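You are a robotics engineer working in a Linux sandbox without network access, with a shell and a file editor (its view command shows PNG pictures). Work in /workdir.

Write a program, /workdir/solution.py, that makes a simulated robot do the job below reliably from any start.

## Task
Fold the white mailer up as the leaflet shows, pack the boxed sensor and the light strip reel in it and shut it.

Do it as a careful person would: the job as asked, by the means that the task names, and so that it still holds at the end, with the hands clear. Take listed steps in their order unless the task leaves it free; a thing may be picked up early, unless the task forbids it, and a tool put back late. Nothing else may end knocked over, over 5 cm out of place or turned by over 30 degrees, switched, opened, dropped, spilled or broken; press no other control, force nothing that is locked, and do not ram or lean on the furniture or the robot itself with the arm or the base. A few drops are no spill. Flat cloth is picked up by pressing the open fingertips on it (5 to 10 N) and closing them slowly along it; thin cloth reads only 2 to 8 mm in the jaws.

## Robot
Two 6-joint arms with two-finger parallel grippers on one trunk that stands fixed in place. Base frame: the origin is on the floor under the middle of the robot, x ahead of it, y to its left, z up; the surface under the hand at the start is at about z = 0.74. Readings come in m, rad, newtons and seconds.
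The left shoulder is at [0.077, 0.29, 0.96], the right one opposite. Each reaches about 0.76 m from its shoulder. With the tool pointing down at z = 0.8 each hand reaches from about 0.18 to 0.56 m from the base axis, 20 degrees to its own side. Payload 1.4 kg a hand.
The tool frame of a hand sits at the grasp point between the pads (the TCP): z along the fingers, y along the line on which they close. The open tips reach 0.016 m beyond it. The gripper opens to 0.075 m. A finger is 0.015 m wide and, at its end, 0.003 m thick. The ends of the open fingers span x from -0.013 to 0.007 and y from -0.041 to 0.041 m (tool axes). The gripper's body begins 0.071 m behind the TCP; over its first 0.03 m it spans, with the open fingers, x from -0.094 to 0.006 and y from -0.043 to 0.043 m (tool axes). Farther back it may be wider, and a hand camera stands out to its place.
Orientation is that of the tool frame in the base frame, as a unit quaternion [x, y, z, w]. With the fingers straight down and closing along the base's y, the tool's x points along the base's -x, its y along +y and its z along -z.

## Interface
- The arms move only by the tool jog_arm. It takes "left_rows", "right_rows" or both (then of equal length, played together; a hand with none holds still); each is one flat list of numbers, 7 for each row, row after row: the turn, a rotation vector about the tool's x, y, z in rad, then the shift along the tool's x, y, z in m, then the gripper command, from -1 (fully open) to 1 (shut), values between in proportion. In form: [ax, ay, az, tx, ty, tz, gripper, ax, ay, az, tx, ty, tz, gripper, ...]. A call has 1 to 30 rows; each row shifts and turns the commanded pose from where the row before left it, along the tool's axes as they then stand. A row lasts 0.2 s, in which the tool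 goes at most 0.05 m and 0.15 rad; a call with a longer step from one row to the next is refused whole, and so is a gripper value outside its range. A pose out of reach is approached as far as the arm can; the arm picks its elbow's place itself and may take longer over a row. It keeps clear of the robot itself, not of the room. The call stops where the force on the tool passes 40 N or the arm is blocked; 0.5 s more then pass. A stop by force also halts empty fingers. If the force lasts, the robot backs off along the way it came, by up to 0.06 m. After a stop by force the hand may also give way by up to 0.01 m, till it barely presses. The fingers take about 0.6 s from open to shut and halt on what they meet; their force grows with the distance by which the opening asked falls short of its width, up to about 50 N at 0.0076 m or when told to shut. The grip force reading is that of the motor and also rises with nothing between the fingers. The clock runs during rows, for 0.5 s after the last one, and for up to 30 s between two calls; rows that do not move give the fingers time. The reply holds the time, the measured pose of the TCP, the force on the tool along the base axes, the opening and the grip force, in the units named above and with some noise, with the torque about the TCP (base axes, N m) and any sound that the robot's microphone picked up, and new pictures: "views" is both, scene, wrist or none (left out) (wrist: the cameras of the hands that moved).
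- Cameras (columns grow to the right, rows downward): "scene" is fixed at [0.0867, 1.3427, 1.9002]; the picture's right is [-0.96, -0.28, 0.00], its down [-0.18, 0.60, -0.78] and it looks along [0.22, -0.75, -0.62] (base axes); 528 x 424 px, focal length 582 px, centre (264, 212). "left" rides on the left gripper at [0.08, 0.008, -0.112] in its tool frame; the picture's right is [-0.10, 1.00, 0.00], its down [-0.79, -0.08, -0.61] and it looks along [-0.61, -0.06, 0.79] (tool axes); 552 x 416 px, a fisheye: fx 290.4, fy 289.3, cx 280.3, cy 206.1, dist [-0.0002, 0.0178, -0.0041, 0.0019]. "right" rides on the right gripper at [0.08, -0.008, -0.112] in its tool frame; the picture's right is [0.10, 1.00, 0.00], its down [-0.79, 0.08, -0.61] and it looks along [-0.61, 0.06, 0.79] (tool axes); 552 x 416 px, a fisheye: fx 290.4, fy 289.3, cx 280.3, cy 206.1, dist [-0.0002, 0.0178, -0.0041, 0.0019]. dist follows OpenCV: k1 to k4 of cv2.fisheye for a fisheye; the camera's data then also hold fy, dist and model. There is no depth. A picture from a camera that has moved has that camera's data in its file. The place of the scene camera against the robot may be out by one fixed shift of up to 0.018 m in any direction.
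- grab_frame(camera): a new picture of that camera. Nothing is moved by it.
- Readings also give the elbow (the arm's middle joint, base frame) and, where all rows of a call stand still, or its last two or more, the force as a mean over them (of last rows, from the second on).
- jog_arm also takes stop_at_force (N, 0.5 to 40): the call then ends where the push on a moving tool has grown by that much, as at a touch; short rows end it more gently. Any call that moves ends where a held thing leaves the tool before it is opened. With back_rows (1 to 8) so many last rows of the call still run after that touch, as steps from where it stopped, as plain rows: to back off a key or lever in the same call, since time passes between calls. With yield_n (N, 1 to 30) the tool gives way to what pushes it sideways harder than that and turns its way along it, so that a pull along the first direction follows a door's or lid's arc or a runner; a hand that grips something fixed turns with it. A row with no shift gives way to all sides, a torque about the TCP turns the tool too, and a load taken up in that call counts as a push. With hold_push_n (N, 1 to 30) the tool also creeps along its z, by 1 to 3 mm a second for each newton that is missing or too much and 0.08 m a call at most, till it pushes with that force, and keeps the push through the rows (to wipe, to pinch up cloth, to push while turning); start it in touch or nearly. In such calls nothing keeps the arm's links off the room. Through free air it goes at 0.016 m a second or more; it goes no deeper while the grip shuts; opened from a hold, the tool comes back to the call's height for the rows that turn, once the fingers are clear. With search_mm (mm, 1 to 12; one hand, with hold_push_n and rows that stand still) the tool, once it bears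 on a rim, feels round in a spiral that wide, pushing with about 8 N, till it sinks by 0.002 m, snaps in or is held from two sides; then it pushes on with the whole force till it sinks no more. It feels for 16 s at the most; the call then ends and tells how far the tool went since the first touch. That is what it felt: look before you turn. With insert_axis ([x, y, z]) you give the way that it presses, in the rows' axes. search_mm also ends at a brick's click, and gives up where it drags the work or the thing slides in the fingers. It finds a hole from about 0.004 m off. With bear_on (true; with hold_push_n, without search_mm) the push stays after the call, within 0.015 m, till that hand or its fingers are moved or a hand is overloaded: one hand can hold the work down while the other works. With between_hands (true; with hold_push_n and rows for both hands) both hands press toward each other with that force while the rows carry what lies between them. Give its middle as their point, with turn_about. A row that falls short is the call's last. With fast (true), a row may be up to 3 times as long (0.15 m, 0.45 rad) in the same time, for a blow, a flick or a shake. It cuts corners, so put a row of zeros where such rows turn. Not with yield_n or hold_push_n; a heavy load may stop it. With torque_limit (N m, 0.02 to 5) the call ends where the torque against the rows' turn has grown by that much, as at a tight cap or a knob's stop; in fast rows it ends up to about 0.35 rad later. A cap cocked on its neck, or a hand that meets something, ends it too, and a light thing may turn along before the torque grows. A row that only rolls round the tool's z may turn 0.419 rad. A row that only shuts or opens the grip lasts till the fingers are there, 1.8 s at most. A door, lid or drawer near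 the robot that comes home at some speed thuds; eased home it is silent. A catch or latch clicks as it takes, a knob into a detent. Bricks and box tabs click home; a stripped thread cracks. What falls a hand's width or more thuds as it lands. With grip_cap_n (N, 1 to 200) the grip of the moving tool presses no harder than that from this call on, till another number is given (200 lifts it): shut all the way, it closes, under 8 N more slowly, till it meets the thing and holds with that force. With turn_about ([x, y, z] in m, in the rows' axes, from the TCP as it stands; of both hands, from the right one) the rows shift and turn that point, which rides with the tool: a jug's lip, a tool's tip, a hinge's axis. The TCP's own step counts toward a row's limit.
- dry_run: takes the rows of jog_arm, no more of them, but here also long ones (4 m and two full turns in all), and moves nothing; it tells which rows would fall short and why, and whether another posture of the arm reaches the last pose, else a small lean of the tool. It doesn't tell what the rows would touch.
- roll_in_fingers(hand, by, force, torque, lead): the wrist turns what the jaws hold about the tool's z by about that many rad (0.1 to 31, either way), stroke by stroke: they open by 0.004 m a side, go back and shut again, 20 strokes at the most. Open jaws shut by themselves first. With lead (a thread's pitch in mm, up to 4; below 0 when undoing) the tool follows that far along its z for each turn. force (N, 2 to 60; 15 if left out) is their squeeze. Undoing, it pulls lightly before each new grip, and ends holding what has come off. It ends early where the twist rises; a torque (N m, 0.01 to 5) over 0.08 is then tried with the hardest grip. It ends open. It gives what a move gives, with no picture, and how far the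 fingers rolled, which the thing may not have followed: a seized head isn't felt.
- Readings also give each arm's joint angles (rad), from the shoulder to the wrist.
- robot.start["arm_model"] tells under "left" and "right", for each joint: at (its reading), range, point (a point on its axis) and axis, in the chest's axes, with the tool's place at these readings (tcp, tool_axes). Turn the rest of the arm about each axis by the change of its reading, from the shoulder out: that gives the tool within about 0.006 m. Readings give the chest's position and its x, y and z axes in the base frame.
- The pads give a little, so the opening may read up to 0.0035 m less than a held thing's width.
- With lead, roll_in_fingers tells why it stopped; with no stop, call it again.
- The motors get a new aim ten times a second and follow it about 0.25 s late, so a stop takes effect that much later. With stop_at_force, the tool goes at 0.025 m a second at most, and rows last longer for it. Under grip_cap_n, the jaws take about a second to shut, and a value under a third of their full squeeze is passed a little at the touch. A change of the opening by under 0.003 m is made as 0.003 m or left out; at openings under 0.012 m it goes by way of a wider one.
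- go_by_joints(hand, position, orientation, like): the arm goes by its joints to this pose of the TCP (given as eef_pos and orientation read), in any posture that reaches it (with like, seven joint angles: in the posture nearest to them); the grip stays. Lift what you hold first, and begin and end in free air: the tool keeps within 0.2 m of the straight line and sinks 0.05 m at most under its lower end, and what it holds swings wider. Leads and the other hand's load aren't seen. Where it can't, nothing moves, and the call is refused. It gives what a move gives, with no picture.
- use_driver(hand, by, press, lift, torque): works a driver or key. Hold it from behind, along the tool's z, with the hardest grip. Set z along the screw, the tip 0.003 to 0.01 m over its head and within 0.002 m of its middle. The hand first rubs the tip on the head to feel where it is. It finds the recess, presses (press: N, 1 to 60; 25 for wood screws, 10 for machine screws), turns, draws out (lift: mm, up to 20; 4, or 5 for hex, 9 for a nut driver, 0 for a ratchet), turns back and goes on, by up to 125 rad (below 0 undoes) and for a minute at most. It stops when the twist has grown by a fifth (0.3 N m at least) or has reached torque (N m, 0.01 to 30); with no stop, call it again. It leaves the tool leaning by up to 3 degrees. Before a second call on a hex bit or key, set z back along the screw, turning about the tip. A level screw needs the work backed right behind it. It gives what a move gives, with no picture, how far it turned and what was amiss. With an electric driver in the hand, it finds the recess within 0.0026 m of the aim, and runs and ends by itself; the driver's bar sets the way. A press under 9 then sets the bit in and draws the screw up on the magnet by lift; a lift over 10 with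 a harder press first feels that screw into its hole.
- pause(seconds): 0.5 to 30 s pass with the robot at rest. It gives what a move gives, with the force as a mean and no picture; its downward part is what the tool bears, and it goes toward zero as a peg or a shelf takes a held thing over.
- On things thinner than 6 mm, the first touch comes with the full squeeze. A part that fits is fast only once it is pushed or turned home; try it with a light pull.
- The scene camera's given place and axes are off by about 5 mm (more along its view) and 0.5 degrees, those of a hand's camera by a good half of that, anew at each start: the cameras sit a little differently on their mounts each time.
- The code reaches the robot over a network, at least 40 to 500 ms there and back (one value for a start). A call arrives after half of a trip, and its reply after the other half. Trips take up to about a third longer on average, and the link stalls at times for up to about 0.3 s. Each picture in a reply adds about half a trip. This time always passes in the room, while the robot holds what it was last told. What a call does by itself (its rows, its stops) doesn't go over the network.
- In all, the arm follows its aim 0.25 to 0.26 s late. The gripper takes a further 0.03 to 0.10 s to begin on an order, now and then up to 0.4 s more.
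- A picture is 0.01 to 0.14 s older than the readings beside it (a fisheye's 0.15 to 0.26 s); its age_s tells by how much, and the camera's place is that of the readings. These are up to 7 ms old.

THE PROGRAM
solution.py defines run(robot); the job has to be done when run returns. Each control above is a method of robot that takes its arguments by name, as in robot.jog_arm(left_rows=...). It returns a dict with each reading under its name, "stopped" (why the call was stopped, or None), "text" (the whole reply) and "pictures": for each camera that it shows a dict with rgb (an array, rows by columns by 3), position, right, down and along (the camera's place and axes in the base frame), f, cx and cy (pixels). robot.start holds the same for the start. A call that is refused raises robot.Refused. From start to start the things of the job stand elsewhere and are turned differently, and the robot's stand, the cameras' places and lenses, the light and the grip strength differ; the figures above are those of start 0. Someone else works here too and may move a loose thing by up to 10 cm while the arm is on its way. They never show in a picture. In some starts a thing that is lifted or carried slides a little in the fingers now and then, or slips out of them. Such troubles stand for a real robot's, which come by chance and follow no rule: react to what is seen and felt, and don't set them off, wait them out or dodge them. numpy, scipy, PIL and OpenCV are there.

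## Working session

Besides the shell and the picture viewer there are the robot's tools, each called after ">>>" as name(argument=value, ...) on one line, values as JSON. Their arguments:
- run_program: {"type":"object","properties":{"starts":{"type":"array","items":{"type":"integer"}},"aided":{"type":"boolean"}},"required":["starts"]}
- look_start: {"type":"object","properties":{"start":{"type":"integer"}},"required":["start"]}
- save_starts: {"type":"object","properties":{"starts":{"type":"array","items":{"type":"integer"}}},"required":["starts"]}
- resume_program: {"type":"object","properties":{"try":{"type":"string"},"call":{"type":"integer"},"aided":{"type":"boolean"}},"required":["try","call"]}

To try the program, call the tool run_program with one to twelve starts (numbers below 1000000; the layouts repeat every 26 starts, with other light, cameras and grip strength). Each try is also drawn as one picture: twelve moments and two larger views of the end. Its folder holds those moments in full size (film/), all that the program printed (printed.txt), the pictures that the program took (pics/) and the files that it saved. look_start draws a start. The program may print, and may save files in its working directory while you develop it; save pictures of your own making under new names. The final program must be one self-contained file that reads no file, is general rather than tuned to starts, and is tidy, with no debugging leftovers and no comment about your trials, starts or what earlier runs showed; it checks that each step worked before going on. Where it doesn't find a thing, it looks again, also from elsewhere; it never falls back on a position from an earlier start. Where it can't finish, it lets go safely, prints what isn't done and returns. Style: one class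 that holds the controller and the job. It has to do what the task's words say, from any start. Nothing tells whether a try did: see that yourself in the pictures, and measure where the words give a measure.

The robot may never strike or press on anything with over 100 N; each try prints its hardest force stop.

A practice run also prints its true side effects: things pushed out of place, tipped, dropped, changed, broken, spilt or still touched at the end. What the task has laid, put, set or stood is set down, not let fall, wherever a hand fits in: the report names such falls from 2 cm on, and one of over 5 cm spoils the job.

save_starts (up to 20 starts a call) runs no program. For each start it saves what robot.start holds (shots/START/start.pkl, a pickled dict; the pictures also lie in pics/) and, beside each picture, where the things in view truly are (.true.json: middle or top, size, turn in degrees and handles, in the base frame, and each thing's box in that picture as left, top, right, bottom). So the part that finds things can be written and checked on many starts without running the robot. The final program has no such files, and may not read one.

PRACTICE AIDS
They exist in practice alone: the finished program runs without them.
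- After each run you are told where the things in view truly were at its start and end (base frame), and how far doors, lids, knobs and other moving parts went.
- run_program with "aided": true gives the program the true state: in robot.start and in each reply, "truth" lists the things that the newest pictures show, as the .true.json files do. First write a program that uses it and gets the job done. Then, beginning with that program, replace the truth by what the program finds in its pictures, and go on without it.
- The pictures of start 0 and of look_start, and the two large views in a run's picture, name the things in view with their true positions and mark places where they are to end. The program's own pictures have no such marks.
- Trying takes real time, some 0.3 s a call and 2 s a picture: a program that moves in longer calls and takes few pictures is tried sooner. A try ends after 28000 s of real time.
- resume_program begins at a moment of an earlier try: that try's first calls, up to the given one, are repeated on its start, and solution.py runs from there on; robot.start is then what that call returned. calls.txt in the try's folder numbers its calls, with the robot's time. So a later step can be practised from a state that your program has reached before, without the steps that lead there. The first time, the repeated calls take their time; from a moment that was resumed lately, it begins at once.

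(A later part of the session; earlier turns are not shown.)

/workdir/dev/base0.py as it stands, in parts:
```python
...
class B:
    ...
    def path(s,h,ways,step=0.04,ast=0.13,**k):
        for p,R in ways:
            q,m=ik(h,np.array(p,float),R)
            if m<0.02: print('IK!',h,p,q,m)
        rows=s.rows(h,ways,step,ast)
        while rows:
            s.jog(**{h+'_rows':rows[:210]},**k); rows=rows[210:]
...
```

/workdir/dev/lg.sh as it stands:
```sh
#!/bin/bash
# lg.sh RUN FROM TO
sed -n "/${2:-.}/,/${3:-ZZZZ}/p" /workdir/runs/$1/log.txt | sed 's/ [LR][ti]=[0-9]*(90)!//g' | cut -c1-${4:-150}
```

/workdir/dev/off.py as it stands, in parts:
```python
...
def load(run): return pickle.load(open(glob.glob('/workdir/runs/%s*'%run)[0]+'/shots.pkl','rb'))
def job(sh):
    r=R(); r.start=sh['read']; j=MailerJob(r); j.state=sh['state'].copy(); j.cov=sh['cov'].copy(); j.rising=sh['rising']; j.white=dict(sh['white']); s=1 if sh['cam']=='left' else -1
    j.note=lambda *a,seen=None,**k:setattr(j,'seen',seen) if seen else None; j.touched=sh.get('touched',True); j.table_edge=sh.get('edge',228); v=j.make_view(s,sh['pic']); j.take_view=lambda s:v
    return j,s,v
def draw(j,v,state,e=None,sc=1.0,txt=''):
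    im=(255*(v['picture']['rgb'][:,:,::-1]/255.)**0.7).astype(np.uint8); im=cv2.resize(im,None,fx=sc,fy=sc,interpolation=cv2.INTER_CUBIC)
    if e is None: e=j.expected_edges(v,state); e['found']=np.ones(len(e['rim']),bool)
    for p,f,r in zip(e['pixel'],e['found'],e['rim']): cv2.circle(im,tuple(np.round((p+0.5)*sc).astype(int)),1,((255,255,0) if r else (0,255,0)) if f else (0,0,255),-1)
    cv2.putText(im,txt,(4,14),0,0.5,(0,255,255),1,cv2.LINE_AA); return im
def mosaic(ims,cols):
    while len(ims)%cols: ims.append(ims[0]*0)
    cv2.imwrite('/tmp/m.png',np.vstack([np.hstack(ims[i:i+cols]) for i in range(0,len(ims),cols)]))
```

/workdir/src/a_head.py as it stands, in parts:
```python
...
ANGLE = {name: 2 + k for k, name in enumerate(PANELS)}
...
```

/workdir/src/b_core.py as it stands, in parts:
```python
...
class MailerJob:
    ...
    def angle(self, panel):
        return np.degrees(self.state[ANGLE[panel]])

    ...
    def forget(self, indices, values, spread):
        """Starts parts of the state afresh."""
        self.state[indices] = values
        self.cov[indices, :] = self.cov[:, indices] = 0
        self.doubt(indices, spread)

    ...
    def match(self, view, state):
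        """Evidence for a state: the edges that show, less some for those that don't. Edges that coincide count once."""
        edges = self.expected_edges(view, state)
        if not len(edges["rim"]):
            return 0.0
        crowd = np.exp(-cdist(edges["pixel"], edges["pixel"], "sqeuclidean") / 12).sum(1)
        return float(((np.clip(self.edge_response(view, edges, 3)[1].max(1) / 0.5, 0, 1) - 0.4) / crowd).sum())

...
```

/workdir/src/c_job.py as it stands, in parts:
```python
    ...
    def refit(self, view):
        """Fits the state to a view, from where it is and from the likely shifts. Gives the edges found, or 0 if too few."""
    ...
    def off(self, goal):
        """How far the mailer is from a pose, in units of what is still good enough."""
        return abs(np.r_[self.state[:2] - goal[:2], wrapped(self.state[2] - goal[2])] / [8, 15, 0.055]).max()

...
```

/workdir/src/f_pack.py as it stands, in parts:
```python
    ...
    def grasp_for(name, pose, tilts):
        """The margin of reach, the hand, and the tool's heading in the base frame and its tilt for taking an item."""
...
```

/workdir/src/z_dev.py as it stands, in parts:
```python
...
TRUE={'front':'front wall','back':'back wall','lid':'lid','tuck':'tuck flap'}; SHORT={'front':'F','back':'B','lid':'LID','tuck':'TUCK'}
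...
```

```bash
cd /workdir; cat src/d_fold.py
```

```text
    # ---------------------------------------------------------------- the front and back walls

    def ear_path(self, steps, push):
        """Places, tool axes and forces of the right jaws on the front ear, for angles of the wall, the ear and the jaws along it."""
        path = []
        for angle, ear, slant in steps:
            place = self.on_card(("front ear", -1), (-95, -104, -1.5), {"front": angle, ("front ear", -1): ear})[0]
            path.append((place, about(Y, angle) @ tool(0, slant, ear - 90), push * about(Y, angle) @ Z))
        return zip(*path)

    def fork_ear(self):
        """Puts the right jaws round the ear of a front wall that is half up."""
        (place,), (axes,), _ = self.ear_path([(self.angle("front"), self.angle(("front ear", -1)), 52)], 0)
        self.hover({-1: (place - 80 * axes[:, 2] + 15 * Z, axes, 36)})
        self.settle(-1, [place - 55 * axes[:, 2], place], tolerance=3)

    def lift_front(self):
        """Stands the front wall up by its ear, and bends the ear back flat, since it would catch on the side panel."""
        start = self.angle("front")
        self.shovel(-1, -95, 141.5, 90, 6, 25) if start < 14 else self.fork_ear()
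        self.point[-1] = TIP - 1.5 * Y
        self.set_jaws(-1, 0, 30, 4)
        self.note("gap", self.gap(-1), self.where(-1))
        rising = [(8, 43, 6), (18, 41, 15), (30, 37, 28), (44, 30, 42), (60, 22, 52), (76, 12, 55), (90, 2, 55)]
        self.follow(-1, *self.ear_path([step for step in rising if step[0] > start] + [(96, -14, 55), (98, -30, 55)], 7))
        self.note("peak", self.where(-1), peek=1)
        self.follow(-1, *self.ear_path([(90, -8, 55), (74, 3, 55), (58, 4, 52)], 1))
        self.assume("front", 53)
        self.assume(("front ear", -1), 2)
        self.set_jaws(-1, 20, rest=1)
        self.back_out(-1, 65, 25)

    def front_path(self, angles, push=None):
        """Places, tool axes and forces with which the shut right fingers swing the front wall.

        Up to half way they push on its free edge, which friction then carries up; farther on they push on its face.
        """
        path = []
        for angle in angles:
            axes = about(Y, -np.interp(angle, [40, 90, 140], [17, 5, -8])) @ tool(90, 28)
            edge, card = self.on_card("front", (-119, -55, -1.5), {"front": angle})
            face = self.on_card("front", (-np.interp(angle, [100, 135], [107, 113]), -55, -5), {"front": angle})[0]
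            depth = min(14, (edge[2] - 3) / -axes[2, 2])
            share, force = np.interp(angle, [75, 95], [0, 1]), push or np.interp(angle, [120, 145, 162], [4.5, 10, 20])
            along = np.interp(angle, [20, 45, 70], [5.5, 3.5, 0]) * card[:, 0]
            path.append(((1 - share) * (edge + axes @ [0, 3.5 + depth / 7, depth]) + share * face, axes, force * card[:, 2] + along))
        return zip(*path)

    def crease_front(self):
        """Folds the front wall nearly onto the floor, from where it springs back to upright.

        Just past upright its ears catch on the side panels, so the finger waits there for the wall to come along.
        """
        start = self.angle("front")
        places, axes, forces = self.front_path([start] + [a for a in (18, 25, 34, 46, 60, 74, 88) if a > start + 3])
        self.point[-1] = lowest_edge(axes[0])
        self.settle(-1, [places[0] + [-8, 0, 50], places[0] - 8 * X], axes[0], 0, tolerance=2)
        self.move(-1, places[0], force=3 * X, stride=3, rest=0)
        self.follow(-1, places, axes, forces, stride=6)
        self.follow(-1, *self.front_path([102, 114, 124]), stride=6, within=9)
        self.follow(-1, *self.front_path([134, 144, 152, 158, 162]), stride=6)
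        self.robot.pause(seconds=2)
        self.note("peak", self.where(-1), peek=1)
        self.follow(-1, *self.front_path([150, 128, 104, 80], push=1))
        self.assume("front", 90)
        for s in HAND:
            self.assume(("front ear", s), -36, 12)
        self.move(-1, self.where(-1) + [-12, 0, 55], force=(0, 0, 0), rest=0)

    def see_front(self):
        self.hover({-1: ((-110, -100, 110), tool(65, 22), 0)})
        self.see(-1, {"front": (0, 110), ("front ear", -1): (-55, 45)})

    def fold_front(self):
        """Folds the front wall while the left hand holds the floor down."""
        holding, ear = tool(0, 8, 30), ("front ear", -1)
        for _ in self.until_bent("front", 80):
            flat = self.angle("front") < 14
            self.align(self.bench(80) + SKEW, FLAT_GRIPS if flat else REAR_GRIPS, slack=1 if flat else 3)
            if flat:
                self.hover({1: self.aside(1)})
                self.start_fold(ear)
            self.hover({1: ((20, 55, 85), holding, 0), -1: ((-95, -170, 90 if flat else 130), tool(0, 10, -45), 25)})
            self.see(1)
            self.pin(1, 24, 22, holding, 26)
            if flat or self.angle("front") > 38 and self.angle(ear) > 10:
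                self.lift_front()
            self.see_front()
            if self.angle("front") > 14:
                self.crease_front()
                self.see_front()
            self.let_go(1)

    def start_sides(self):
        """Starts the folds of both inner walls while the back wall is not yet in the way."""
        self.align(self.bench(62), REAR_GRIPS if self.angle(("inner", -1)) < 5 else SIDE_GRIPS)
        for s in -1, 1:
            self.hover({-s: self.aside(-s)})
            self.start_fold(("inner", s))

    def wing_path(self, angles, push=2.2):
        """Places, tool axes and forces with which the left jaws, as a fork round a wing of the lid, swing the back wall."""
        path = []
        for angle in angles:
            wing = np.interp(angle, [0, 10, 20, 40, 60, 80, 100, 130, 150], [45, 35, 25, 20, 15, 5, 0, -10, -16])
            slant = np.interp(angle, [0, 10, 20, 40, 60, 80, 140], [-25, -20, -10, 5, 15, 35, 45])
            place = self.on_card(("wing", 1), (185, 96, -1.5), {"back": angle, "lid": 0, ("wing", 1): wing})[0]
            path.append((place, about(Y, -angle) @ tool(0, -slant, 90 - wing), push * about(Y, -angle) @ Z))
        return zip(*path)

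    def start_back(self):
        """Lifts the back wall half way while the right hand holds the floor down, and keeps the wing in the left jaws."""
        self.start_fold(("wing", 1))
        self.hover({1: ((185, 170, 90), tool(0, 25, 45), 0), -1: ((-10, -20, 110), tool(0, 18), 75)})
        self.see(-1)
        self.press(-1, -10, -10, tool(0, 18), 20)
        self.shovel(1, 185, 136, 82, 25, 25)
        self.follow(1, *self.wing_path([3, 10, 20, 34, 50, 68, 84]))
        self.follow(1, *self.wing_path([66, 48], push=0.5))
        self.assume("back", 46)
        self.let_go(-1)

    def fork_wing(self):
        """Puts the left jaws round the wing of a back wall that is partly up."""
        (place,), (axes,), _ = self.wing_path([self.angle("back")])
        gap = np.interp(self.angle("back"), [15, 40], [40, 66])
        self.hover({1: (place + [0, 110, 30], axes, gap)})
        self.settle(1, [place - 60 * axes[:, 2], place], tolerance=3)
        self.set_jaws(1, 9)

    def fold_back(self):
        """Folds the back wall far over, from where it springs back to nearly upright."""
        for _ in self.until_bent("back", 60):
            self.start_back() if self.angle("back") < 15 else self.fork_wing()
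            self.hover({-1: ((0, -150, 75), tool(0, 10, -35), 0)})
            self.look(-1)
            self.pin(-1, 0, -149, tool(0, 10, -35), 28)
            self.follow(1, *self.wing_path([a for a in (48, 68, 88, 106, 122, 134, 143, 149) if a > self.angle("back") + 8]))
            self.note("peak", peek=-1)
            self.robot.pause(seconds=3)
            self.follow(1, *self.wing_path([130, 105, 80], push=0.7))
            self.assume("back", 76)
            self.assume(("wing", 1), 7)
            self.back_out(1, 65, 30)
            self.let_go(-1)
            self.hover({s: ((-15, s * 200, 140), tool(0, 12, s * 30), 0) for s in HAND})
            self.see(1, {"back": (0, 110), ("wing", 1): (-30, 50)})

    # ---------------------------------------------------------------- the ears

    def back_ear_path(self, s, angles, push=2.5):
        """Places, tool axes and forces with which shut fingers swing a back ear in."""
        path = []
        for angle in angles:
            share = np.clip(angle / 135, 0, 1)
            place, card = self.on_card(("back ear", s), (71, s * 130, -7), {("back ear", s): angle})
            path.append((place, tool(s * 15 * share, 38 * share, s * (43 - 15 * share)), push * card[:, 2]))
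        return zip(*path)

    def fold_back_ear(self, s):
        start = self.angle(("back ear", s))
        places, axes, forces = self.back_ear_path(s, [start] + [a for a in (20, 42, 64, 86, 106, 124, 140, 152) if a > start + 8])
        clear = places[0] - 24 * unit(forces[0])
        self.hover({s: (clear - 70 * axes[0][:, 2] + 30 * Z, axes[0], 0)})
        self.settle(s, [clear - 30 * axes[0][:, 2], clear], tolerance=2, stride=20)
        self.move(s, places[0], stride=12, rest=0)
        self.follow(s, places[1:], axes[1:], forces[1:])
        self.note("peak", peek=s)
        self.follow(s, *self.back_ear_path(s, [125, 98, 70], push=0.5))
        self.assume(("back ear", s), 76)
        self.assume("back", self.angle("back"))
        self.back_out(s, 90)

    def front_ear_path(self, s, angles, wall=None):
        """Places and tool axes of jaws that hold a front ear from above."""
        path = []
        for angle in angles:
            place, card = self.on_card(("front ear", s), (-93, s * 124, 0), {("front ear", s): angle, "front": wall or self.angle("front")})
            path.append((place, card @ np.c_[-s * Y, -s * Z, X]))
        return zip(*path)

    def fold_front_ear(self, s):
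        """The rear finger gets behind a front ear and sweeps it into the jaws, which turn it in."""
        start = max(self.angle(("front ear", s)), 22)
        (behind, place), (_, axes) = self.front_ear_path(s, [self.angle(("front ear", s)) - 24, start])
        behind -= s * 30 * axes[:, 1]
        self.hover({s: (behind - 70 * axes[:, 2], axes, 60)})
        self.settle(s, behind, tolerance=2.5)
        self.move(s, place, jaws=12, stride=8, rest=0)
        self.set_jaws(s, 0, 20, 4)
        self.note("gap", self.gap(s))
        self.touched = True
        if self.gap(s) > 0.4:
            self.move(s, *self.front_ear_path(s, [a for a in range(30, 160, 18) if a > start], 87), swing=0.14, rest=4)
            self.note("peak", peek=-s)
            self.move(s, *self.front_ear_path(s, [135, 115], 87), swing=0.14, rest=0)
            self.move(s, *self.front_ear_path(s, [100, 85], 92), swing=0.14)
            self.assume(("front ear", s), 85)
        self.set_jaws(s, 30)
        self.move(s, self.where(s) + 60 * Z)

    def fold_ears(self, s):
        """Turns in both ears of one side while the other hand holds the blank down."""
        back, front = ("back ear", s), ("front ear", s)
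        if self.angle(back) > 62 and self.angle(front) > 70:
            return
        self.align(self.bench(62), SIDE_GRIPS, slack=6 if self.state[0] > self.table_edge + 40 else 1)
        self.hover({hand: ((-15, hand * 200, 140), tool(0, 12, hand * 30), 0) for hand in HAND})
        self.see(-s)
        self.pin(-s, -15, -s * 149, tool(0, 12, -s * 32), 26)
        self.see(s, {front: (-55, 100)})
        for _ in self.until_bent(back, 62):
            self.fold_back_ear(s)
            self.see(s, {"back": (40, 100), back: (-10, 110)})
        for _ in self.until_bent(front, 70):
            self.fold_front_ear(s)
            self.see(s, {"front": (65, 105), front: (-55, 110)})
        self.let_go(-s)

    # ---------------------------------------------------------------- the side walls

    @staticmethod
    def beside(s):
        """The pose of a hand that waits beside a side wall and looks at it."""
        return (-5, s * 240, 110), tool(0, 15, s * 45), 25

    def hold_by_ear(self, s):
        """Takes a back ear, stands the back wall upright by it, and presses it onto the floor.

        An ear on a wall that leans back is too high for the side wall to be rolled over it.
        """
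        def place(wall, ear):
            return self.on_card(("back ear", s), (88, s * 127, 0), {"back": wall, ("back ear", s): ear})[0]

        for _ in range(3):
            self.hover({s: ((-20, s * 90, 140), tool(0, 22), 34)})
            self.see(s)
            wall, tilt = self.angle("back"), 38
            start, axes = place(wall, self.angle(("back ear", s))), tool(0, np.clip(tilt + wall - 87, 5, tilt))
            self.settle(s, [start - 70 * axes[:, 2], start], axes, tolerance=2.5)
            self.set_jaws(s, 0, 35, 5)
            self.note("gap", self.gap(s))
            if self.gap(s) > 0.4:
                self.move(s, [place(89, 88)] * 2, tool(0, tilt, -s * 3), [-X - 2 * Z, -10 * Z], stride=8)
                self.assume(("back ear", s), 92, 6)
                for _ in range(3):
                    self.assume("back", 88, 5)
                    self.see(-s)
                    self.note("back", self.angle("back"), tilt)
                    if abs(self.angle("back") - 88.5) < 2:
                        break
                    tilt += np.clip(1.5 * (88.5 - self.angle("back")), -4, 4)
                    self.move(s, place(89, 88), tool(0, tilt, -s * 3))
                return
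            self.release(s)
        raise Unfinished("the mailer could not be held by its ear")

    def hold_by_wall(self, s, x, z, tilt, goal):
        """Takes a finished side wall from above, slides the tray to a pose, and holds it down there."""
        axes, place = tool(0, tilt), np.array([x, s * 90, z])
        for _ in range(3):
            self.hover({s: (place + [-15, s * 10, 70], axes, 36)})
            self.see(s)
            self.settle(s, [place + [-8, 0, 45], place], tolerance=2)
            self.set_jaws(s, 0, 45, 5)
            self.note("gap", self.gap(s))
            if 5 < self.gap(s) < 14:
                place = self.where(s)
                if self.off(goal) > 1:
                    self.forget(POSE, goal, [4, 4, 0.04])
                self.move(s, [place] * 2, axes, [0 * Z, -10 * Z], stride=8, swing=0.05)
                return
            self.release(s)
        raise Unfinished("the mailer could not be held by its wall")

    def release(self, s):
        """Lets go of the ear or wall that a hand holds."""
        self.move(s, self.where(s), force=(0, 0, 0), rest=0)
        self.set_jaws(s, 32)
        self.move(s, self.where(s) + [-20, 0, 70], rest=0)

    def side_path(self, s, angles, push=2.3):
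        """Places, tool axes and forces with which the jaws, as a fork round the inner wall, swing the outer wall."""
        path = []
        for angle in angles:
            inner, tilt = np.interp(angle, [0, 40], [45, 10]), np.interp(angle, [14, 74], [15, ROLL_TILT + 3])
            place = self.on_card(("inner", s), (-5, s * 178, -1.5), {("outer", s): angle, ("top", s): 0, ("inner", s): inner})[0]
            path.append((place, tool(0, tilt, s * (90 - angle - inner)), push * about(X, s * angle) @ Z))
        return zip(*path)

    def start_side(self, s):
        """Lifts the outer wall to upright, from where it springs back half way."""
        self.shovel(s, -5, 221, 164, 15, 45)
        self.follow(s, *self.side_path(s, [5, 14, 26, 42, 58, 74, 88]))
        self.note("peak", peek=-s)
        self.follow(s, *self.side_path(s, [66, 44], push=0.4))
        self.assume(("outer", s), 42)
        self.assume(("inner", s), 19)
        self.back_out(s, 75, 25)

    def roll_path(self, s, steps):
        """Places of the inner fingertip on the inner wall, tool axes, forces and openings.

        A step holds the outer, top and inner angle, the distance from the inner crease, the tool's lean, the force, and
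        the opening. With no opening given, the other finger holds the outer wall upright and the force is downward.
        """
        path = []
        for outer, top, inner, along, lean, force, *gap in steps:
            angles = {("outer", s): outer, ("top", s): top, ("inner", s): inner}
            place, card = self.on_card(("inner", s), (ROLL_X, s * (163 + along), -1.5), angles)
            opening = gap[0] if gap else (96 - s * place[1]) / np.cos(np.radians(lean))
            path.append((place, tool(0, ROLL_TILT, s * lean), force * (card[:, 2] if gap else -Z), opening))
        return zip(*path)

    def approach(self, s, place, axes, gap):
        """Brings a hand from beside a side wall, along its fingers, to a place."""
        self.move(s, [(ROLL_X, s * 250, self.where(s)[2]), place - 50 * axes[:, 2], place], axes, jaws=gap)

    def raise_side(self, s):
        """Pushes the outer wall upright and bends its top over. The top gives only while the finger pushes close to it."""
        raising = [(self.angle(("outer", s)) - 14, 0, 20, 16, 68, 0, 0), (56, 2, 22, 15, 66, 2, 0), (72, 2, 22, 15, 60, 2.2, 20),
                   (89, 4, 23, 15, 52, 2.5, 45)]
        bending = [(90, top, inner, 14, 45, force, 45) for top, inner, force in
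                   ((10, 28, 6), (20, 31, 10), (38, 33, 12), (62, 35, 13), (90, 35, 13))]
        places, axes, forces, gaps = self.roll_path(s, raising + bending)
        self.point[s] = TIP
        self.approach(s, places[0], axes[0], 0)
        self.follow(s, places[1:], axes[1:], forces[1:], gaps[1:], finger=-s)
        self.note("bent", places[-1] - self.where(s), side=s)
        self.follow(s, *self.roll_path(s, [(90, 72, 25, 18, 38, 2), (90, 68, 24, 34, 26, 1.5), (90, 68, 24, 50, 18, 1.5)]), finger=-s)

    def prop_side(self, s):
        """Pushes a side that has sprung open upright again, with the other finger over its fold."""
        angles = np.linspace(self.angle(("outer", s)) - 14, 90, 5)
        places = [self.on_card(("outer", s), (ROLL_X, s * 139, -1.5), {("outer", s): angle})[0] for angle in angles]
        axes = [tool(0, ROLL_TILT, s * lean) for lean in np.linspace(55, 38, 5)]
        self.point[s] = TIP + s * 33 * Y
        self.approach(s, places[0], axes[0], 66)
        self.follow(s, places[1:], axes[1:], (0, -s * 3.5, 0))
        self.follow(s, *self.roll_path(s, [(90, 55, 55, 46, 30, 1), (90, 60, 60, 48, 20, 1.5)]), finger=-s)

    def roll_side(self, s):
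        """Folds the inner wall down with a finger far out on it, since the tabs get over the floor only when pushed from close by."""
        sprung = self.angle(("top", s)) + self.angle(("inner", s)) > 70
        self.prop_side(s) if sprung else self.raise_side(s)
        steps = [(86, 29, 50, 15, 2), (97, 39, 49, 11, 2.5), (97, 56, 48, 5, 2), (97, 66, 47, -3, 1)]
        self.follow(s, *self.roll_path(s, [(90, *step) for step in steps[int(sprung):]]), finger=-s)

    def squeeze_side(self, s):
        """Squeezes the inner wall against the outer one, rocking it until its tabs are over their slots."""
        self.point[s] = TIP
        place = np.array([ROLL_X, s * 89, self.where(s)[2]])
        self.set_jaws(s, 0, 35, 5)
        self.note("squeezed", self.gap(s), self.where(s), side=s)
        for lean in -6, 8, -6, 8, -6:
            if self.gap(s) < 12:
                break
            self.move(s, place, tool(0, ROLL_TILT, s * lean), (0, 0, 0), swing=0.05, rest=2)
            self.note("rocked", self.gap(s), self.where(s), side=s)

    def seat_tabs(self, s):
        """Leans the jaws inward, so that the inner pad draws the tabs down into their slots, and lets go.

        The mailer has to be free to slide along as the wrist gives way.
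        """
        self.release(-s)
        self.hover({-s: self.beside(-s)})
        self.set_jaws(s, 0, 14, 1)
        start = self.where(s)
        for lean in 9, 13, 17, 21, 24:
            self.move(s, start, tool(0, ROLL_TILT, -s * lean), -7 * Z, swing=0.05, rest=2)
            self.note("leant", lean, self.gap(s), self.where(s), np.degrees(self.true_arm(s)[1][1, 2]), self.clicks, side=s)
            if self.clicks:
                break
        self.move(s, start, tool(0, ROLL_TILT, -s * 4), (0, 0, 0), swing=0.08)
        self.state[:2] += (self.frame()[1] @ (self.where(s) - start))[:2]
        self.set_jaws(s, 38)
        self.note("open", self.gap(s), self.where(s), side=s)
        self.move(s, self.where(s) + np.outer([8, 90], Z), tool(0, ROLL_TILT), rest=2)

    def side_closed(self, s):
        """Looks whether a side that was rolled stands closed or has sprung open."""
        for ear in "front ear", "back ear":
            self.assume((ear, s), 88, 3)
        panels = [ANGLE[name, s] for name in ("outer", "top", "inner")]
        shapes = np.radians([(90, 82, 98), (52, 58, 48), (51, 42, 63), (44, 8, 24)])
        self.forget(panels, shapes[0 if self.clicks else 1], 0.07)
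        self.doubt(POSE, [6, 6, 0.05])
        if not self.refit_from(self.take_view(s), panels, shapes, 0.07):
            self.see(s)
            self.refit_from(self.take_view(s), panels, shapes, 0.07)
        self.see(s)
        return self.angle(("outer", s)) > 80

    def click_side(self, s):
        """Presses the tabs fully home from the top of the wall."""
        axes, place = tool(0, ROLL_TILT), np.array([ROLL_X, s * 87.5, 62])
        self.point[s] = lowest_edge(axes)
        self.settle(s, place + 13 * Z, axes, 3)
        self.move(s, place - 3 * Z, stride=3)
        self.move(s, [place] * 3, force=np.outer([-6, -13, -20], Z), rest=2)
        self.note("pressed", self.where(s), self.felt(s), side=s)
        self.let_go(s, 45)

    def lock(self, s):
        """Notes that a side is locked, so that its panels and the walls at its ears move no more."""
        self.locked.add(s)
        for panel in "front", "back", *((name, s) for name in SIDE_PANELS if name != "wing"):
            self.assume(panel, 89.7, 0.3)
            self.loose.discard(ANGLE[panel])

    def fold_side(self, s):
        """Rolls one side over its ears until its tabs click home, while the other hand holds the mailer."""
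        outer, inner = ("outer", s), ("inner", s)
        if not self.locked:
            self.align(self.bench(62), SIDE_GRIPS)
        for _ in self.until(lambda: s in self.locked, f"the tabs of the {HAND[s]} side do not click home"):
            self.clicks = 0
            self.hover({s: self.beside(s)})
            self.hold_by_wall(-s, -12, 35, 32, self.bench(62)) if -s in self.locked else self.hold_by_ear(-s)
            self.side_closed(s) if self.angle(outer) > 25 else self.see(s)
            for _ in self.until_bent(outer, 25):
                self.start_fold(inner)
                self.hover({s: self.beside(s)})
                self.start_side(s)
                self.see(s, {outer: (0, 95)})
            self.roll_side(s)
            self.squeeze_side(s)
            self.seat_tabs(s)
            if self.side_closed(s):
                self.click_side(s)
            if self.clicks and self.side_closed(s):
                self.lock(s)
```

```bash
cd /workdir; grep -n "CARRY_TILT =" old/src_108/a_head.py; cat > /tmp/o.py <<'E'
exec(open('/workdir/dev/off.py').read())
for y in (300,380,460):
    print(y,[ (x,round(MailerJob.grasp_for('sensor',np.array([x,y,0.]),[34])[0],2)) for x in range(340,620,20)])
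E
python3 /tmp/o.py; dev/lg.sh 113_start90 . 'Looking again' | head -75
```

```text
62:CARRY_TILT = 32
300 [(340, np.float64(0.07)), (360, np.float64(0.07)), (380, np.float64(0.15)), (400, np.float64(0.27)), (420, np.float64(0.28)), (440, np.float64(0.35)), (460, np.float64(0.35)), (480, np.float64(0.35)), (500, np.float64(0.35)), (520, np.float64(0.35)), (540, np.float64(0.35)), (560, np.float64(0.35)), (580, np.float64(0.35)), (600, np.float64(0.35))]
380 [(340, np.float64(0.07)), (360, np.float64(0.07)), (380, np.float64(0.15)), (400, np.float64(0.27)), (420, np.float64(0.28)), (440, np.float64(0.35)), (460, np.float64(0.35)), (480, np.float64(0.35)), (500, np.float64(0.35)), (520, np.float64(0.35)), (540, np.float64(0.35)), (560, np.float64(0.35)), (580, np.float64(0.35)), (600, np.float64(0.35))]
460 [(340, np.float64(0.07)), (360, np.float64(0.07)), (380, np.float64(0.15)), (400, np.float64(0.27)), (420, np.float64(0.28)), (440, np.float64(0.35)), (460, np.float64(0.35)), (480, np.float64(0.35)), (500, np.float64(0.35)), (520, np.float64(0.35)), (540, np.float64(0.35)), (560, np.float64(0.35)), (580, np.float64(0.35)), (600, np.float64(0.35))]
   table 276.0 732.0 [418. 296.   0.] [ 412. -326.    0.]
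== CK make_room('sensor') 13 23.5
   spotted [418. 296.   0.] [416. 294.   0.]
   taken 49.7 [-0.1  0.4 12.1]
  #9 peek  | 417 -2 -36.4 d [10  9] -0.6
   down [-224.4  308.3    5.5] [-0.3  0.   5.9] 49.7
  #10 peek  | 417 -2 -36.4 d [10  9] -0.6
== CK make_room('reel') 31 52.5
   spotted [ 412. -326.    0.] [ 412. -328.    0.]
   taken 54.9 [ 2.7  2.  14.8]
  #13 peek  | 417 -2 -36.4 d [10  9] -0.6
   down [ 214.  -287.7    3.9] [ 0.3 -0.9  4.9] 54.9
  #14 peek  | 417 -2 -36.4 d [10  9] -0.6
== CK fold_front 51 86.5
   drag 1.11 1.0 [  0 190   0] [   0 -130    0]
   expected [398.2 -20.1] 21.93
  #16 LLOOKFAIL  | 398 -20 21.9 d [46 -2] -21.9
  #17 RLOOKFAIL  | 398 -20 21.9 d [46 -2] -21.9
  #19 Rlook  | 431 -5 0.9 d [12  0] -0.9
   drag 1.24 1.0 [ 88 110   0] [   0 -190    0]
   expected [400.9 -19.5] 20.82
  #20 Llook  | 407 -18 16.6 d [13  0] 0.4
  #21 Rlook  | 408 -17 16.9 d [11 -2] 0.1
   drag 1.25 1.0 [ 88 110   0] [   0 -190    0]
   expected [405.3 -20.1] 22.08
  #22 Llook  | 405 -20 22.1 d [10 -2] -0.1
  #23 Rlook  | 406 -20 22.1 d [10 -2] -0.1
  #24 Rlook  | 406 -20 22.1 d [10 -2] -0.1
   gap 61.2 [-83.7 -78.6   2. ] 0.6 0.63
   gap 53.6 [-82.1 -79.3  -2. ] [-0.3 -2.4 20. ]
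  #25 peek Rfe=49 | 406 -20 22.1 d [11 -3] -0.1
  #26 Rlook Rfe=22 | 407 -20 21.6 d [10 -2] 0.4
  #27 Llook  | 406 -20 21.7 d [11 -1] 0.3
   land -0.82 [-2.4 -0.7  9.3]
   hover [ -97.1 -152.7    1.3] [-0.3 -0.2 -1.5]
   gap 2.4 [-89.2 -98.9  13.2]
   peak [ -55.9 -105.9   37. ]
  #28 peek F=93 B=4 Rfe=-32 | 406 -20 21.7 d [14 -3] 1.3 tilt 4
  #29 Rlook F=50 B=0 Rfe=2 | 405 -19 21.0 d [11 -1] -1.0
   peak [  2.5 -62.8   3. ]
  #30 peek F=70 Rfe=-4 | 405 -19 21.0 d [11 -1] 0.0
  #31 Rlook F=66 Lfe=-1(-36)! | 405 -19 20.9 d [10 -1] 0.1
  #32 Llook Lfe=-1(-36)! | 405 -19 21.2 d [10 -1] -0.2
  #33 Rlook Lfe=-1(-36)! | 405 -19 20.7 d [10 -1] 0.3
   peak [  3.4 -61.2   2.4]
  #34 peek F=70 | 405 -19 20.7 d [10 -1] 0.3
  #35 Rlook F=66 Lfe=-1(-36)! | 405 -19 20.9 d [10 -1] 0.1
  #36 Llook Lfe=-1(-36)! | 404 -20 21.1 d [11 -1] -0.1
  #37 Rlook Lfe=-1(-36)! | 405 -18 20.7 d [10 -1] 0.3
   peak [  3.4 -61.2   2.7]
  #38 peek F=70 | 405 -18 20.7 d [10 -1] 0.3
  #39 Rlook F=67 Lfe=-1(-36)! | 405 -19 20.9 d [10 -1] 0.1
  #40 Llook Lfe=-1(-36)! | 405 -19 21.1 d [10 -1] -0.1
  #41 Rlook Lfe=-1(-36)! | 405 -19 20.8 d [10 -1] 0.2
   peak [  0.6 -61.6   2.8]
  #42 peek F=70 | 405 -19 20.8 d [10 -1] 0.2
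  #43 Rlook Lfe=-1(-36)! | 405 -19 20.9 d [10  0] 0.1
Looking again because the front panel does not keep its fold.
  #44 Llook  | 404 -18 20.8 d [11 -2] 0.2
  #45 Rlook  | 404 -18 20.9 d [11 -2] 0.1
== CK fold_front 307 479.5
  #46 Llook  | 405 -19 20.9 d [11 -1] 0.1
  #47 Rlook  | 405 -18 20.6 d [10 -2] 0.4
   peak [  3.1 -61.3   2.7]
  #48 peek  | 405 -18 20.6 d [10 -2] 0.4
  #49 Rlook F=67 Lfe=-1(-36)! | 406 -20 20.7 d [10  0] 0.3
  #50 Llook Lfe=-1(-36)! | 405 -19 21.2 d [10  0] -0.2
  #51 Rlook Lfe=-1(-36)! | 405 -18 20.7 d [10 -1] 0.3
   peak [  3.4 -60.7   2.6]
  #52 peek F=70 | 405 -18 20.7 d [10 -1] 0.3
  #53 Rlook F=65 Lfe=-1(-36)! | 405 -19 20.9 d [10  0] 0.1
  #54 Llook Lfe=-1(-36)! | 405 -20 21.2 d [11  0] -0.2
  #55 Rlook Lfe=-1(-36)! | 404 -19 20.6 d [11 -1] 0.4
   peak [  2.3 -61.3   2.8]
  #56 peek F=70 | 404 -19 20.6 d [11 -1] 0.4
```

```bash
cd /workdir; for s in 79 81 84 85 86 88 93 97 100; do echo "$s: $(dev/lg.sh 113_start$s 'CK fold_front' 'CK start_sides' | grep -A1 peak | grep -v '^--' | sed 's/|.*//' | tr -s ' ' | tr '\n' ' ')"; done; cat > /tmp/o.py <<'E'
exec(open('/workdir/dev/off.py').read())
S=load('113_start90'); ims=[]
for k in (28,29,30,31):
    sh=S[k]; j,s,v=job(sh)
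    ims.append(draw(j,v,sh.get('after',sh['state']),sc=1.2,txt=str(k)))
mosaic(ims,2)
E
python3 /tmp/o.py
```

```text
79:  peak [ -52.9 -105.6 39.1]  #20 peek F=92 B=3 Rfe=-31   peak [ -3.4 -57.2 19.3]  #22 peek F=161 Lfe=-78 Rfe=-78  
81: 
84: 
85:  peak [ -53.9 -104.6 34.6]  #26 peek F=95 Rfe=-32   peak [ -1. -53.9 19.8]  #28 peek F=161 Lfe=-78 Rfe=-78  
86:  peak [ -54.5 -105.5 38.7]  #22 peek F=93 Rfe=-33   peak [ -3.8 -56.7 18.6]  #24 peek F=161 Lfe=-77 Rfe=-77  
88:  peak [ -50. -106.8 38.7]  #25 peek F=91 Rfe=-33   peak [ -1.7 -56.5 20.2]  #27 peek F=161 Lfe=-78 Rfe=-78  
93:  peak [ -51.4 -106.2 38.4]  #23 peek F=92 Rfe=-32   peak [ -1.2 -54.8 19.8]  #25 peek F=161 Lfe=-78 Rfe=-78  
97: 
100:  peak [ -49.7 -105.4 37.1]  #22 peek F=93 Rfe=-33   peak [ -2.4 -54.9 18.5]  #24 peek F=161 Lfe=-78 Rfe=-78  
```

View /tmp/m.png

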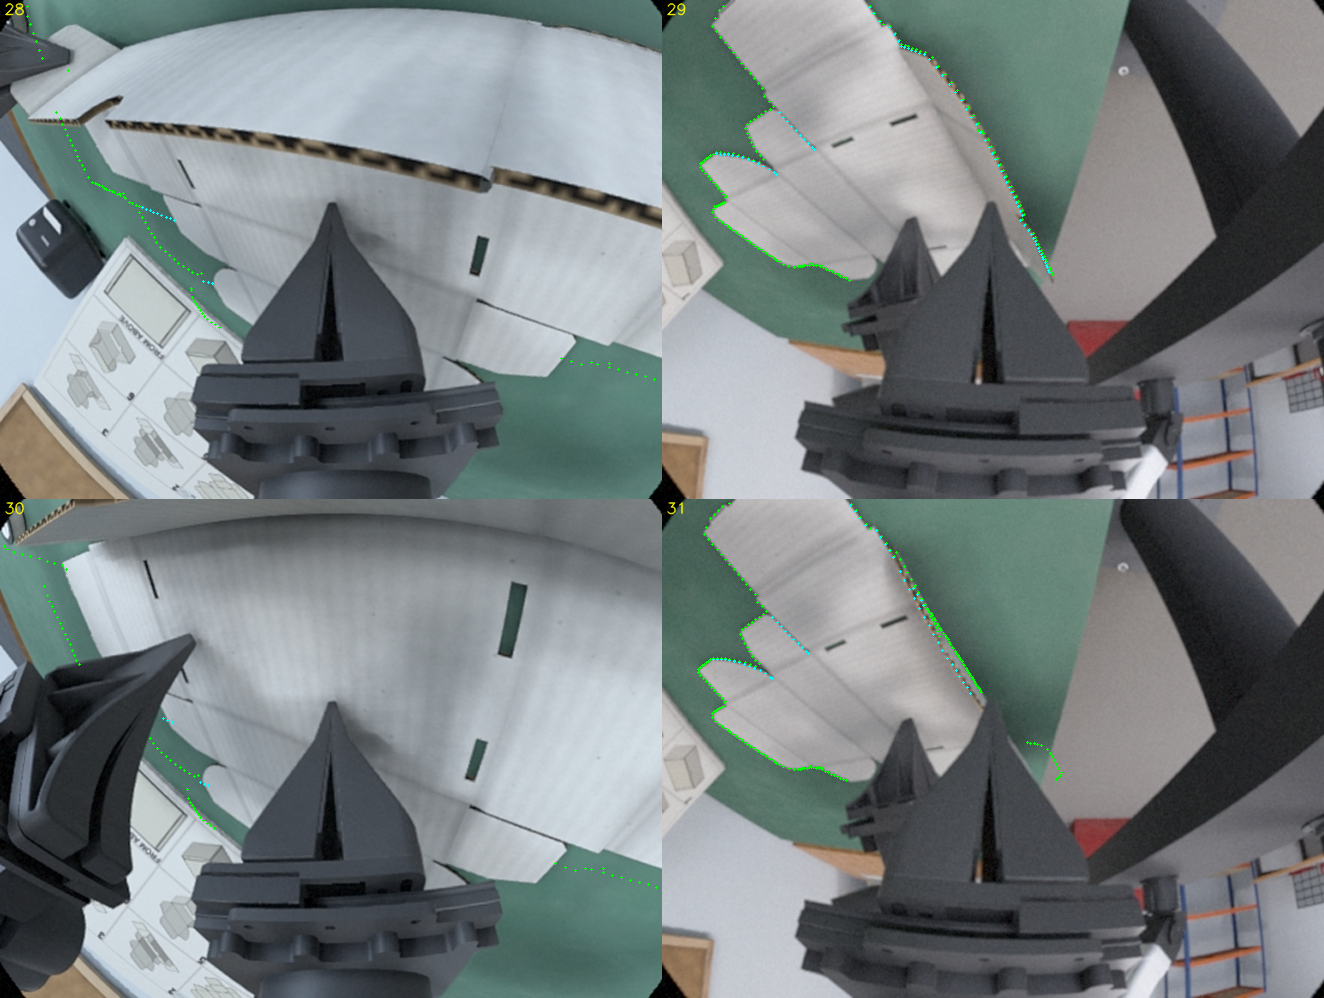

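```bash
cd /workdir; sed -n '/CK fold_side(1)/,/Looking again/p' runs/113_start81/log.txt | sed 's/ R[ti]=[0-9]*(90)!//g' | cut -c1-150 | head -62; grep -c "!!" runs/113_start81/log.txt; grep "!!" runs/113_start81/log.txt | cut -c1-150 | head
```

```text
== CK fold_side(1) 435 575.8
  #62 Rlook | 414 12 4.6 d [3 1] 0.4
   gap 8.8
  #63 Llook | 409 3 0.7 d [4 3] -0.7
   land 1.04 [-2.6  0.7  9. ]
   hover [ -4.5 234.7   0.7] [-0.6  0.  -1.7]
   peak
  #64 peek Lfe=89 Lo=88 | 409 3 0.7 d [4 1] -0.7
  #65 Llook | 402 3 -0.9 d [11  1] 0.9
== CK roll_side(1) 464 609.0
   bent [ 2.3 -5.   3.7] [89.  98.6 35.6 89.4 89.4 87.7]
   squeezed 9.0 [-8.3 85.8 21.7] [ 90.4  71.4 108.7  89.9  89.9  87.7]
   leant 9.0 9.2 [-5.8 69.  20.7] 3.48 0.0 [ 90.4  72.4 107.7  90.   89.9  87.6]
   !! 491 ['heard: click, click']
   leant 13.0 12.4 [-4.9 69.4 20.4] 7.35 2.0 [ 90.4  79.7 100.7  90.   90.   87.6]
   open 38.4 [-7.3 84.3 23.8] [89.6 79.7 99.6 89.5 89.5 88.9]
  #67 Llook B=89 Lt=80 Li=100 | 414 -5 -1.9 d [0 4] -0.1
   pressed [-9.7 88.6 64.3] [ 1.6 -1.2 13.5] [89.6 79.7 99.6 89.5 89.5 89.1]
  #69 Llook Lo=90(51)! Lt=80(42)! Li=100(63)! | 414 -4 -2.5 d [1 3] 0.5
  #70 Rlook Lt=80(42)! | 413 -3 -2.9 d [2 2] 0.9
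   gap 8.8
  #72 Llook | 411 -5 -3.3 d [4 6] 0.3
== CK roll_side(1) 517 671.0
   squeezed 9.4 [-3.4 88.9 23.1] [ 90.4  80.1 100.2  89.9  89.9  89.4]
   leant 9.0 9.4 [ 2.3 74.5 24.2] 2.79 0.0 [90.4 80.5 99.9 89.9 89.9 89.4]
   leant 13.0 9.6 [ 2.9 64.  26.2] 4.3 0.0 [90.4 81.  99.4 89.9 89.9 89.4]
   leant 17.0 13.2 [ 3.2 61.8 21.7] 7.51 0.0 [90.4 81.4 99.  90.  90.  89.4]
   leant 21.0 17.0 [ 3.2 63.  21.3] 11.37 0.0 [90.4 81.6 98.8 90.  90.  89.4]
   leant 24.0 20.0 [ 2.7 63.8 20.2] 14.09 0.0 [90.4 81.6 98.8 90.  90.  89.4]
   open 37.8 [-1.9 85.4 24.5] [89.6 81.5 97.7 89.5 89.5 89.4]
  #74 Llook | 414 -9 -5.7 d [1 3] -0.3
   pressed [-9.6 87.8 64. ] [ 1.6 -0.5 11.7] [89.6 81.6 97.6 89.5 89.5 89.4]
  #75 Rlook Lt=82(68)! | 413 -7 -6.2 d [2 2] 0.2
   gap 8.8
  #77 Llook | 410 -6 -1.7 d [3 5] 0.7
== CK roll_side(1) 567 729.1
   squeezed 9.6 [-6.5 90.  22.1] [90.4 81.9 98.5 90.  90.  89.4]
   leant 9.0 9.2 [-1.2 72.4 25. ] 4.07 0.0 [90.4 81.7 98.7 89.9 89.9 89.5]
   leant 13.0 9.6 [ 0.7 62.9 27.5] 5.46 0.0 [90.4 82.4 98.  89.9 89.9 89.5]
   leant 17.0 12.8 [ 1.5 58.1 24.5] 8.29 0.0 [90.4 83.1 97.3 90.  90.  89.5]
   leant 21.0 16.2 [ 1.5 59.3 22.9] 11.79 0.0 [90.4 83.2 97.2 90.  90.  89.5]
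   leant 24.0 19.2 [ 1.7 59.8 21.9] 14.54 0.0 [90.4 83.2 97.1 90.  90.  89.5]
   open 37.6 [-4.3 83.2 24.4] [89.6 82.9 96.4 89.5 89.5 89.5]
  #79 Llook Lfe=90(85)! Li=96 | 411 -11 -3.7 d [1 2] -0.3
   pressed [-9.4 86.5 64. ] [ 1.6 -0.6 11.3] [89.6 83.1 96.2 89.5 89.5 89.6]
  #80 Rlook Lt=83(68)! | 410 -10 -4.1 d [3 1] 0.1
   gap 8.8
  #82 Llook | 409 0 -0.8 d [4 4] 0.8
== CK roll_side(1) 617 788.6
   squeezed 9.6 [-5.9 90.1 22.2] [90.4 83.3 97.1 89.9 89.9 89.4]
   leant 9.0 9.2 [-1.  70.  23.3] 4.08 0.0 [90.4 83.3 97.1 89.9 89.9 89.6]
   leant 13.0 9.6 [ 1.6 60.6 25.8] 5.61 0.0 [90.4 84.  96.4 89.9 89.9 89.6]
   leant 17.0 12.4 [ 2.1 56.8 23.5] 8.44 0.0 [90.4 84.6 95.8 90.  90.  89.6]
   leant 21.0 16.6 [ 1.8 58.7 21. ] 12.02 0.0 [90.4 84.7 95.7 90.  90.  89.6]
   leant 24.0 19.6 [ 1.5 59.4 20.6] 14.89 0.0 [90.4 84.8 95.6 90.  90.  89.6]
   open 37.6 [-3.7 83.1 26.5] [89.6 84.3 95.  89.5 89.5 89.6]
  #84 Llook Lfe=90(84)! Lw=6(11)! | 410 -10 -2.6 d [1 2] -0.4
   pressed [-8.9 86.6 64. ] [ 2.6 -1.5 10.5] [89.6 84.3 95.  89.5 89.5 89.6]
Looking again because the tabs of the left side do not click home.
== CK fold_side(1) 669 848.3
  #87 Rlook Lt=84(69)! | 410 -8 -3.2 d [2 1] 0.2
   gap 8.8
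5
   !! 232 ['stopped in row 4 (left hand): the held thing left the tool; the commanded pose is now the measured one']
   !! 254 ['stopped in row 3 (left hand): the held thing left the tool; the commanded pose is now the measured one']
   !! 418 ['heard: click, click']
   !! 491 ['heard: click, click']
   !! 967 ['stopped in row 6 (left hand): the held thing left the tool; the commanded pose is now the measured one']
```

```bash
cd /workdir; dev/lg.sh 113_start79 'CK fold_side(1)' 'Looking again' | head -50;  dev/lg.sh 113_start79 'Looking again' | head -24
```

```text
Looking again because the tabs of the right side do not click home.
  #81 Llook Lbe=73 | 443 11 25.1 d [6 3] -0.1
  #82 Rlook  | 441 8 25.2 d [8 4] -0.2
== CK fold_side(-1) 623 806.7
   drag 1.15 1.0 [  0 137   0] [   0 -137    0]
   expected [408.6  -1.5] 1.52
  #83 Llook  | 465 7 20.2 d [12  5] -0.2
  #84 Rlook  | 466 7 20.3 d [11  5] -0.3
   drag 1.16 1.0 [  0 137   0] [   0 -137    0]
   expected [411.3  -0.8] 0.39
  #85 Llook  | 459 7 18.9 d [12  5] 0.1
  #86 Rlook  | 460 7 19.0 d [12  5] -0.0
   drag 1.17 1.0 [  0 137   0] [   0 -137    0]
   expected [412.1   1. ] 0.11
  #87 Llook  | 456 10 17.9 d [13  5] 0.1
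  #88 Rlook  | 457 10 18.0 d [12  6] 0.0
   drag 1.17 1.0 [  0 137   0] [   0 -137    0]
   expected [411.    1.1] 0.72
  #89 Llook  | 454 8 16.4 d [14  7] 0.6
  #90 Rlook  | 455 8 16.5 d [13  7] 0.5
   drag 1.17 1.0 [  0 137   0] [   0 -137    0]
   expected [411.7   1.9] 0.06
  #91 Llook  | 450 10 15.2 d [15  7] -0.2
  #92 Rlook Rfe=90(85)! | 451 10 15.3 d [14  7] -0.3
```

```bash
cd /workdir; sed -n '/CK fold_side(-1)/,/Looking again/p' runs/113_start79/log.txt | cut -c1-150 | head -34
cat > /tmp/o.py <<'E'
exec(open('/workdir/dev/off.py').read())
import glob,os
from multiprocessing import Pool
shapes = np.radians([(90, 82, 98), (52, 58, 48), (51, 42, 63), (44, 8, 24)])
def one(d):
    S=pickle.load(open(d+'/shots.pkl','rb')); out=[]
    for k,sh in enumerate(S[:-1]):
        if 'truth' not in sh or 'after' in sh or 'after' not in S[k+1]: continue
        s=1 if sh['cam']=='left' else -1
        P=[ANGLE[n,s] for n in('outer','top','inner')]
        if not (np.allclose(np.sqrt(np.diag(sh['cov']))[P],0.07)): continue
        j,s,v=job(sh); st,cv=j.state.copy(),j.cov.copy(); r=[]
        for g in shapes:
            j.state,j.cov=st.copy(),cv.copy(); j.forget(P,g,0.07); n=j.refit(v); f=j.seen['found']
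            r.append((int(n),int((~f).sum()),round(j.match(v,j.state)),round(j.angle(('outer',s)))))
        T=[round(S[k+1]['truth'][TRUE[n,s]]['now']) for n in('outer','top','inner')]
        out.append((os.path.basename(d),k,s,T,r))
    return out
with Pool(os.cpu_count()) as p: res=sum(p.map(one,sorted(glob.glob('/workdir/runs/108_*')+glob.glob('/workdir/runs/113_*'))),[])
pickle.dump(res,open('/tmp/res.pkl','wb')); print(len(res))
E
nproc; time OMP_NUM_THREADS=1 python3 /tmp/o.py
```

```text
== CK fold_side(-1) 367 502.1
   drag 1.19 1.0 [  0 137   0] [   0 -137    0]
   expected [412.5  -0.4] -0.11
  #53 Llook  | 415 -2 -0.2 d [7 7] 0.2
  #54 Rlook  | 416 -0 -0.0 d [6 5] 0.0
  #55 Llook  | 416 -1 0.0 d [6 6] -0.0
   gap 2.2
  #56 Rlook B=85 Lbe=90 | 412 1 1.4 d [6 5] 0.6
   back 86.14 38.0
  #57 Rlook B=90 | 412 1 1.4 d [7 5] 0.6
   back 90.46 41.54
  #58 Rlook  | 412 1 1.4 d [7 5] 0.6
   land 0.39 [-0.  -0.4  8.3]
   hover [  -5.6 -235.     0.6] [ 1.5 -1.2 -0.9]
   peak
  #59 peek B=84 Lbe=93 Rfe=89 Rbe=89 Ro=86 Rt=4 Ri=14 | 412 1 1.4 d [ 5 13] 0.6
  #60 Rlook Rt=5(0)! Ri=18 | 404 4 2.2 d [12 10] -0.2
== CK roll_side(-1) 411 558.2
   bent [1.5 5.4 1.4] [88.1 93.1 40.3 89.2 89.4 84.4]
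   squeezed 9.2 [-10.6 -85.4  19.8] [ 90.4  70.2 109.9  90.   89.9  85.2]
   leant 9.0 10.2 [ -9.  -72.2  18.9] -3.81 0.0 [ 90.4  73.6 106.6  90.   90.   85.2]
   leant 13.0 12.5 [ -7.6 -67.8  18.7] -6.17 0.0 [ 90.4  79.5 100.9  90.   90.   85.2]
   leant 17.0 14.8 [ -6.9 -64.6  18.2] -9.08 0.0 [ 90.4  79.6 100.7  90.   90.   85.2]
   leant 21.0 18.1 [ -5.9 -63.1  18.2] -12.26 0.0 [ 90.4  79.7 100.6  90.   90.   85.3]
   leant 24.0 21.1 [ -5.8 -64.   18. ] -15.11 0.0 [ 90.4  79.8 100.6  90.   90.   85.3]
   open 38.5 [ -9.9 -84.1  20.1] [89.6 79.5 99.7 89.5 89.5 87.7]
  #62 Rlook B=88 Ro=90 Rt=80 Ri=100 | 409 12 3.8 d [3 4] 0.2
   pressed [-12.8 -89.4  63. ] [-0.1 -0.2 14.5] [89.6 79.5 99.7 89.5 89.5 87.7]
  #63 Llook Lbe=73 | 407 11 4.4 d [5 5] -0.4
   gap 2.4
  #64 Rlook Lbe=88(93)! | 413 4 6.9 d [7 6] 0.1
   back 88.65 38.0
  #66 Rlook Lbe=88(95)! | 413 4 6.9 d [7 6] 0.1
== CK roll_side(-1) 467 623.9
2
109
real	0m20.124s
user	0m34.086s
sys	0m1.842s
```

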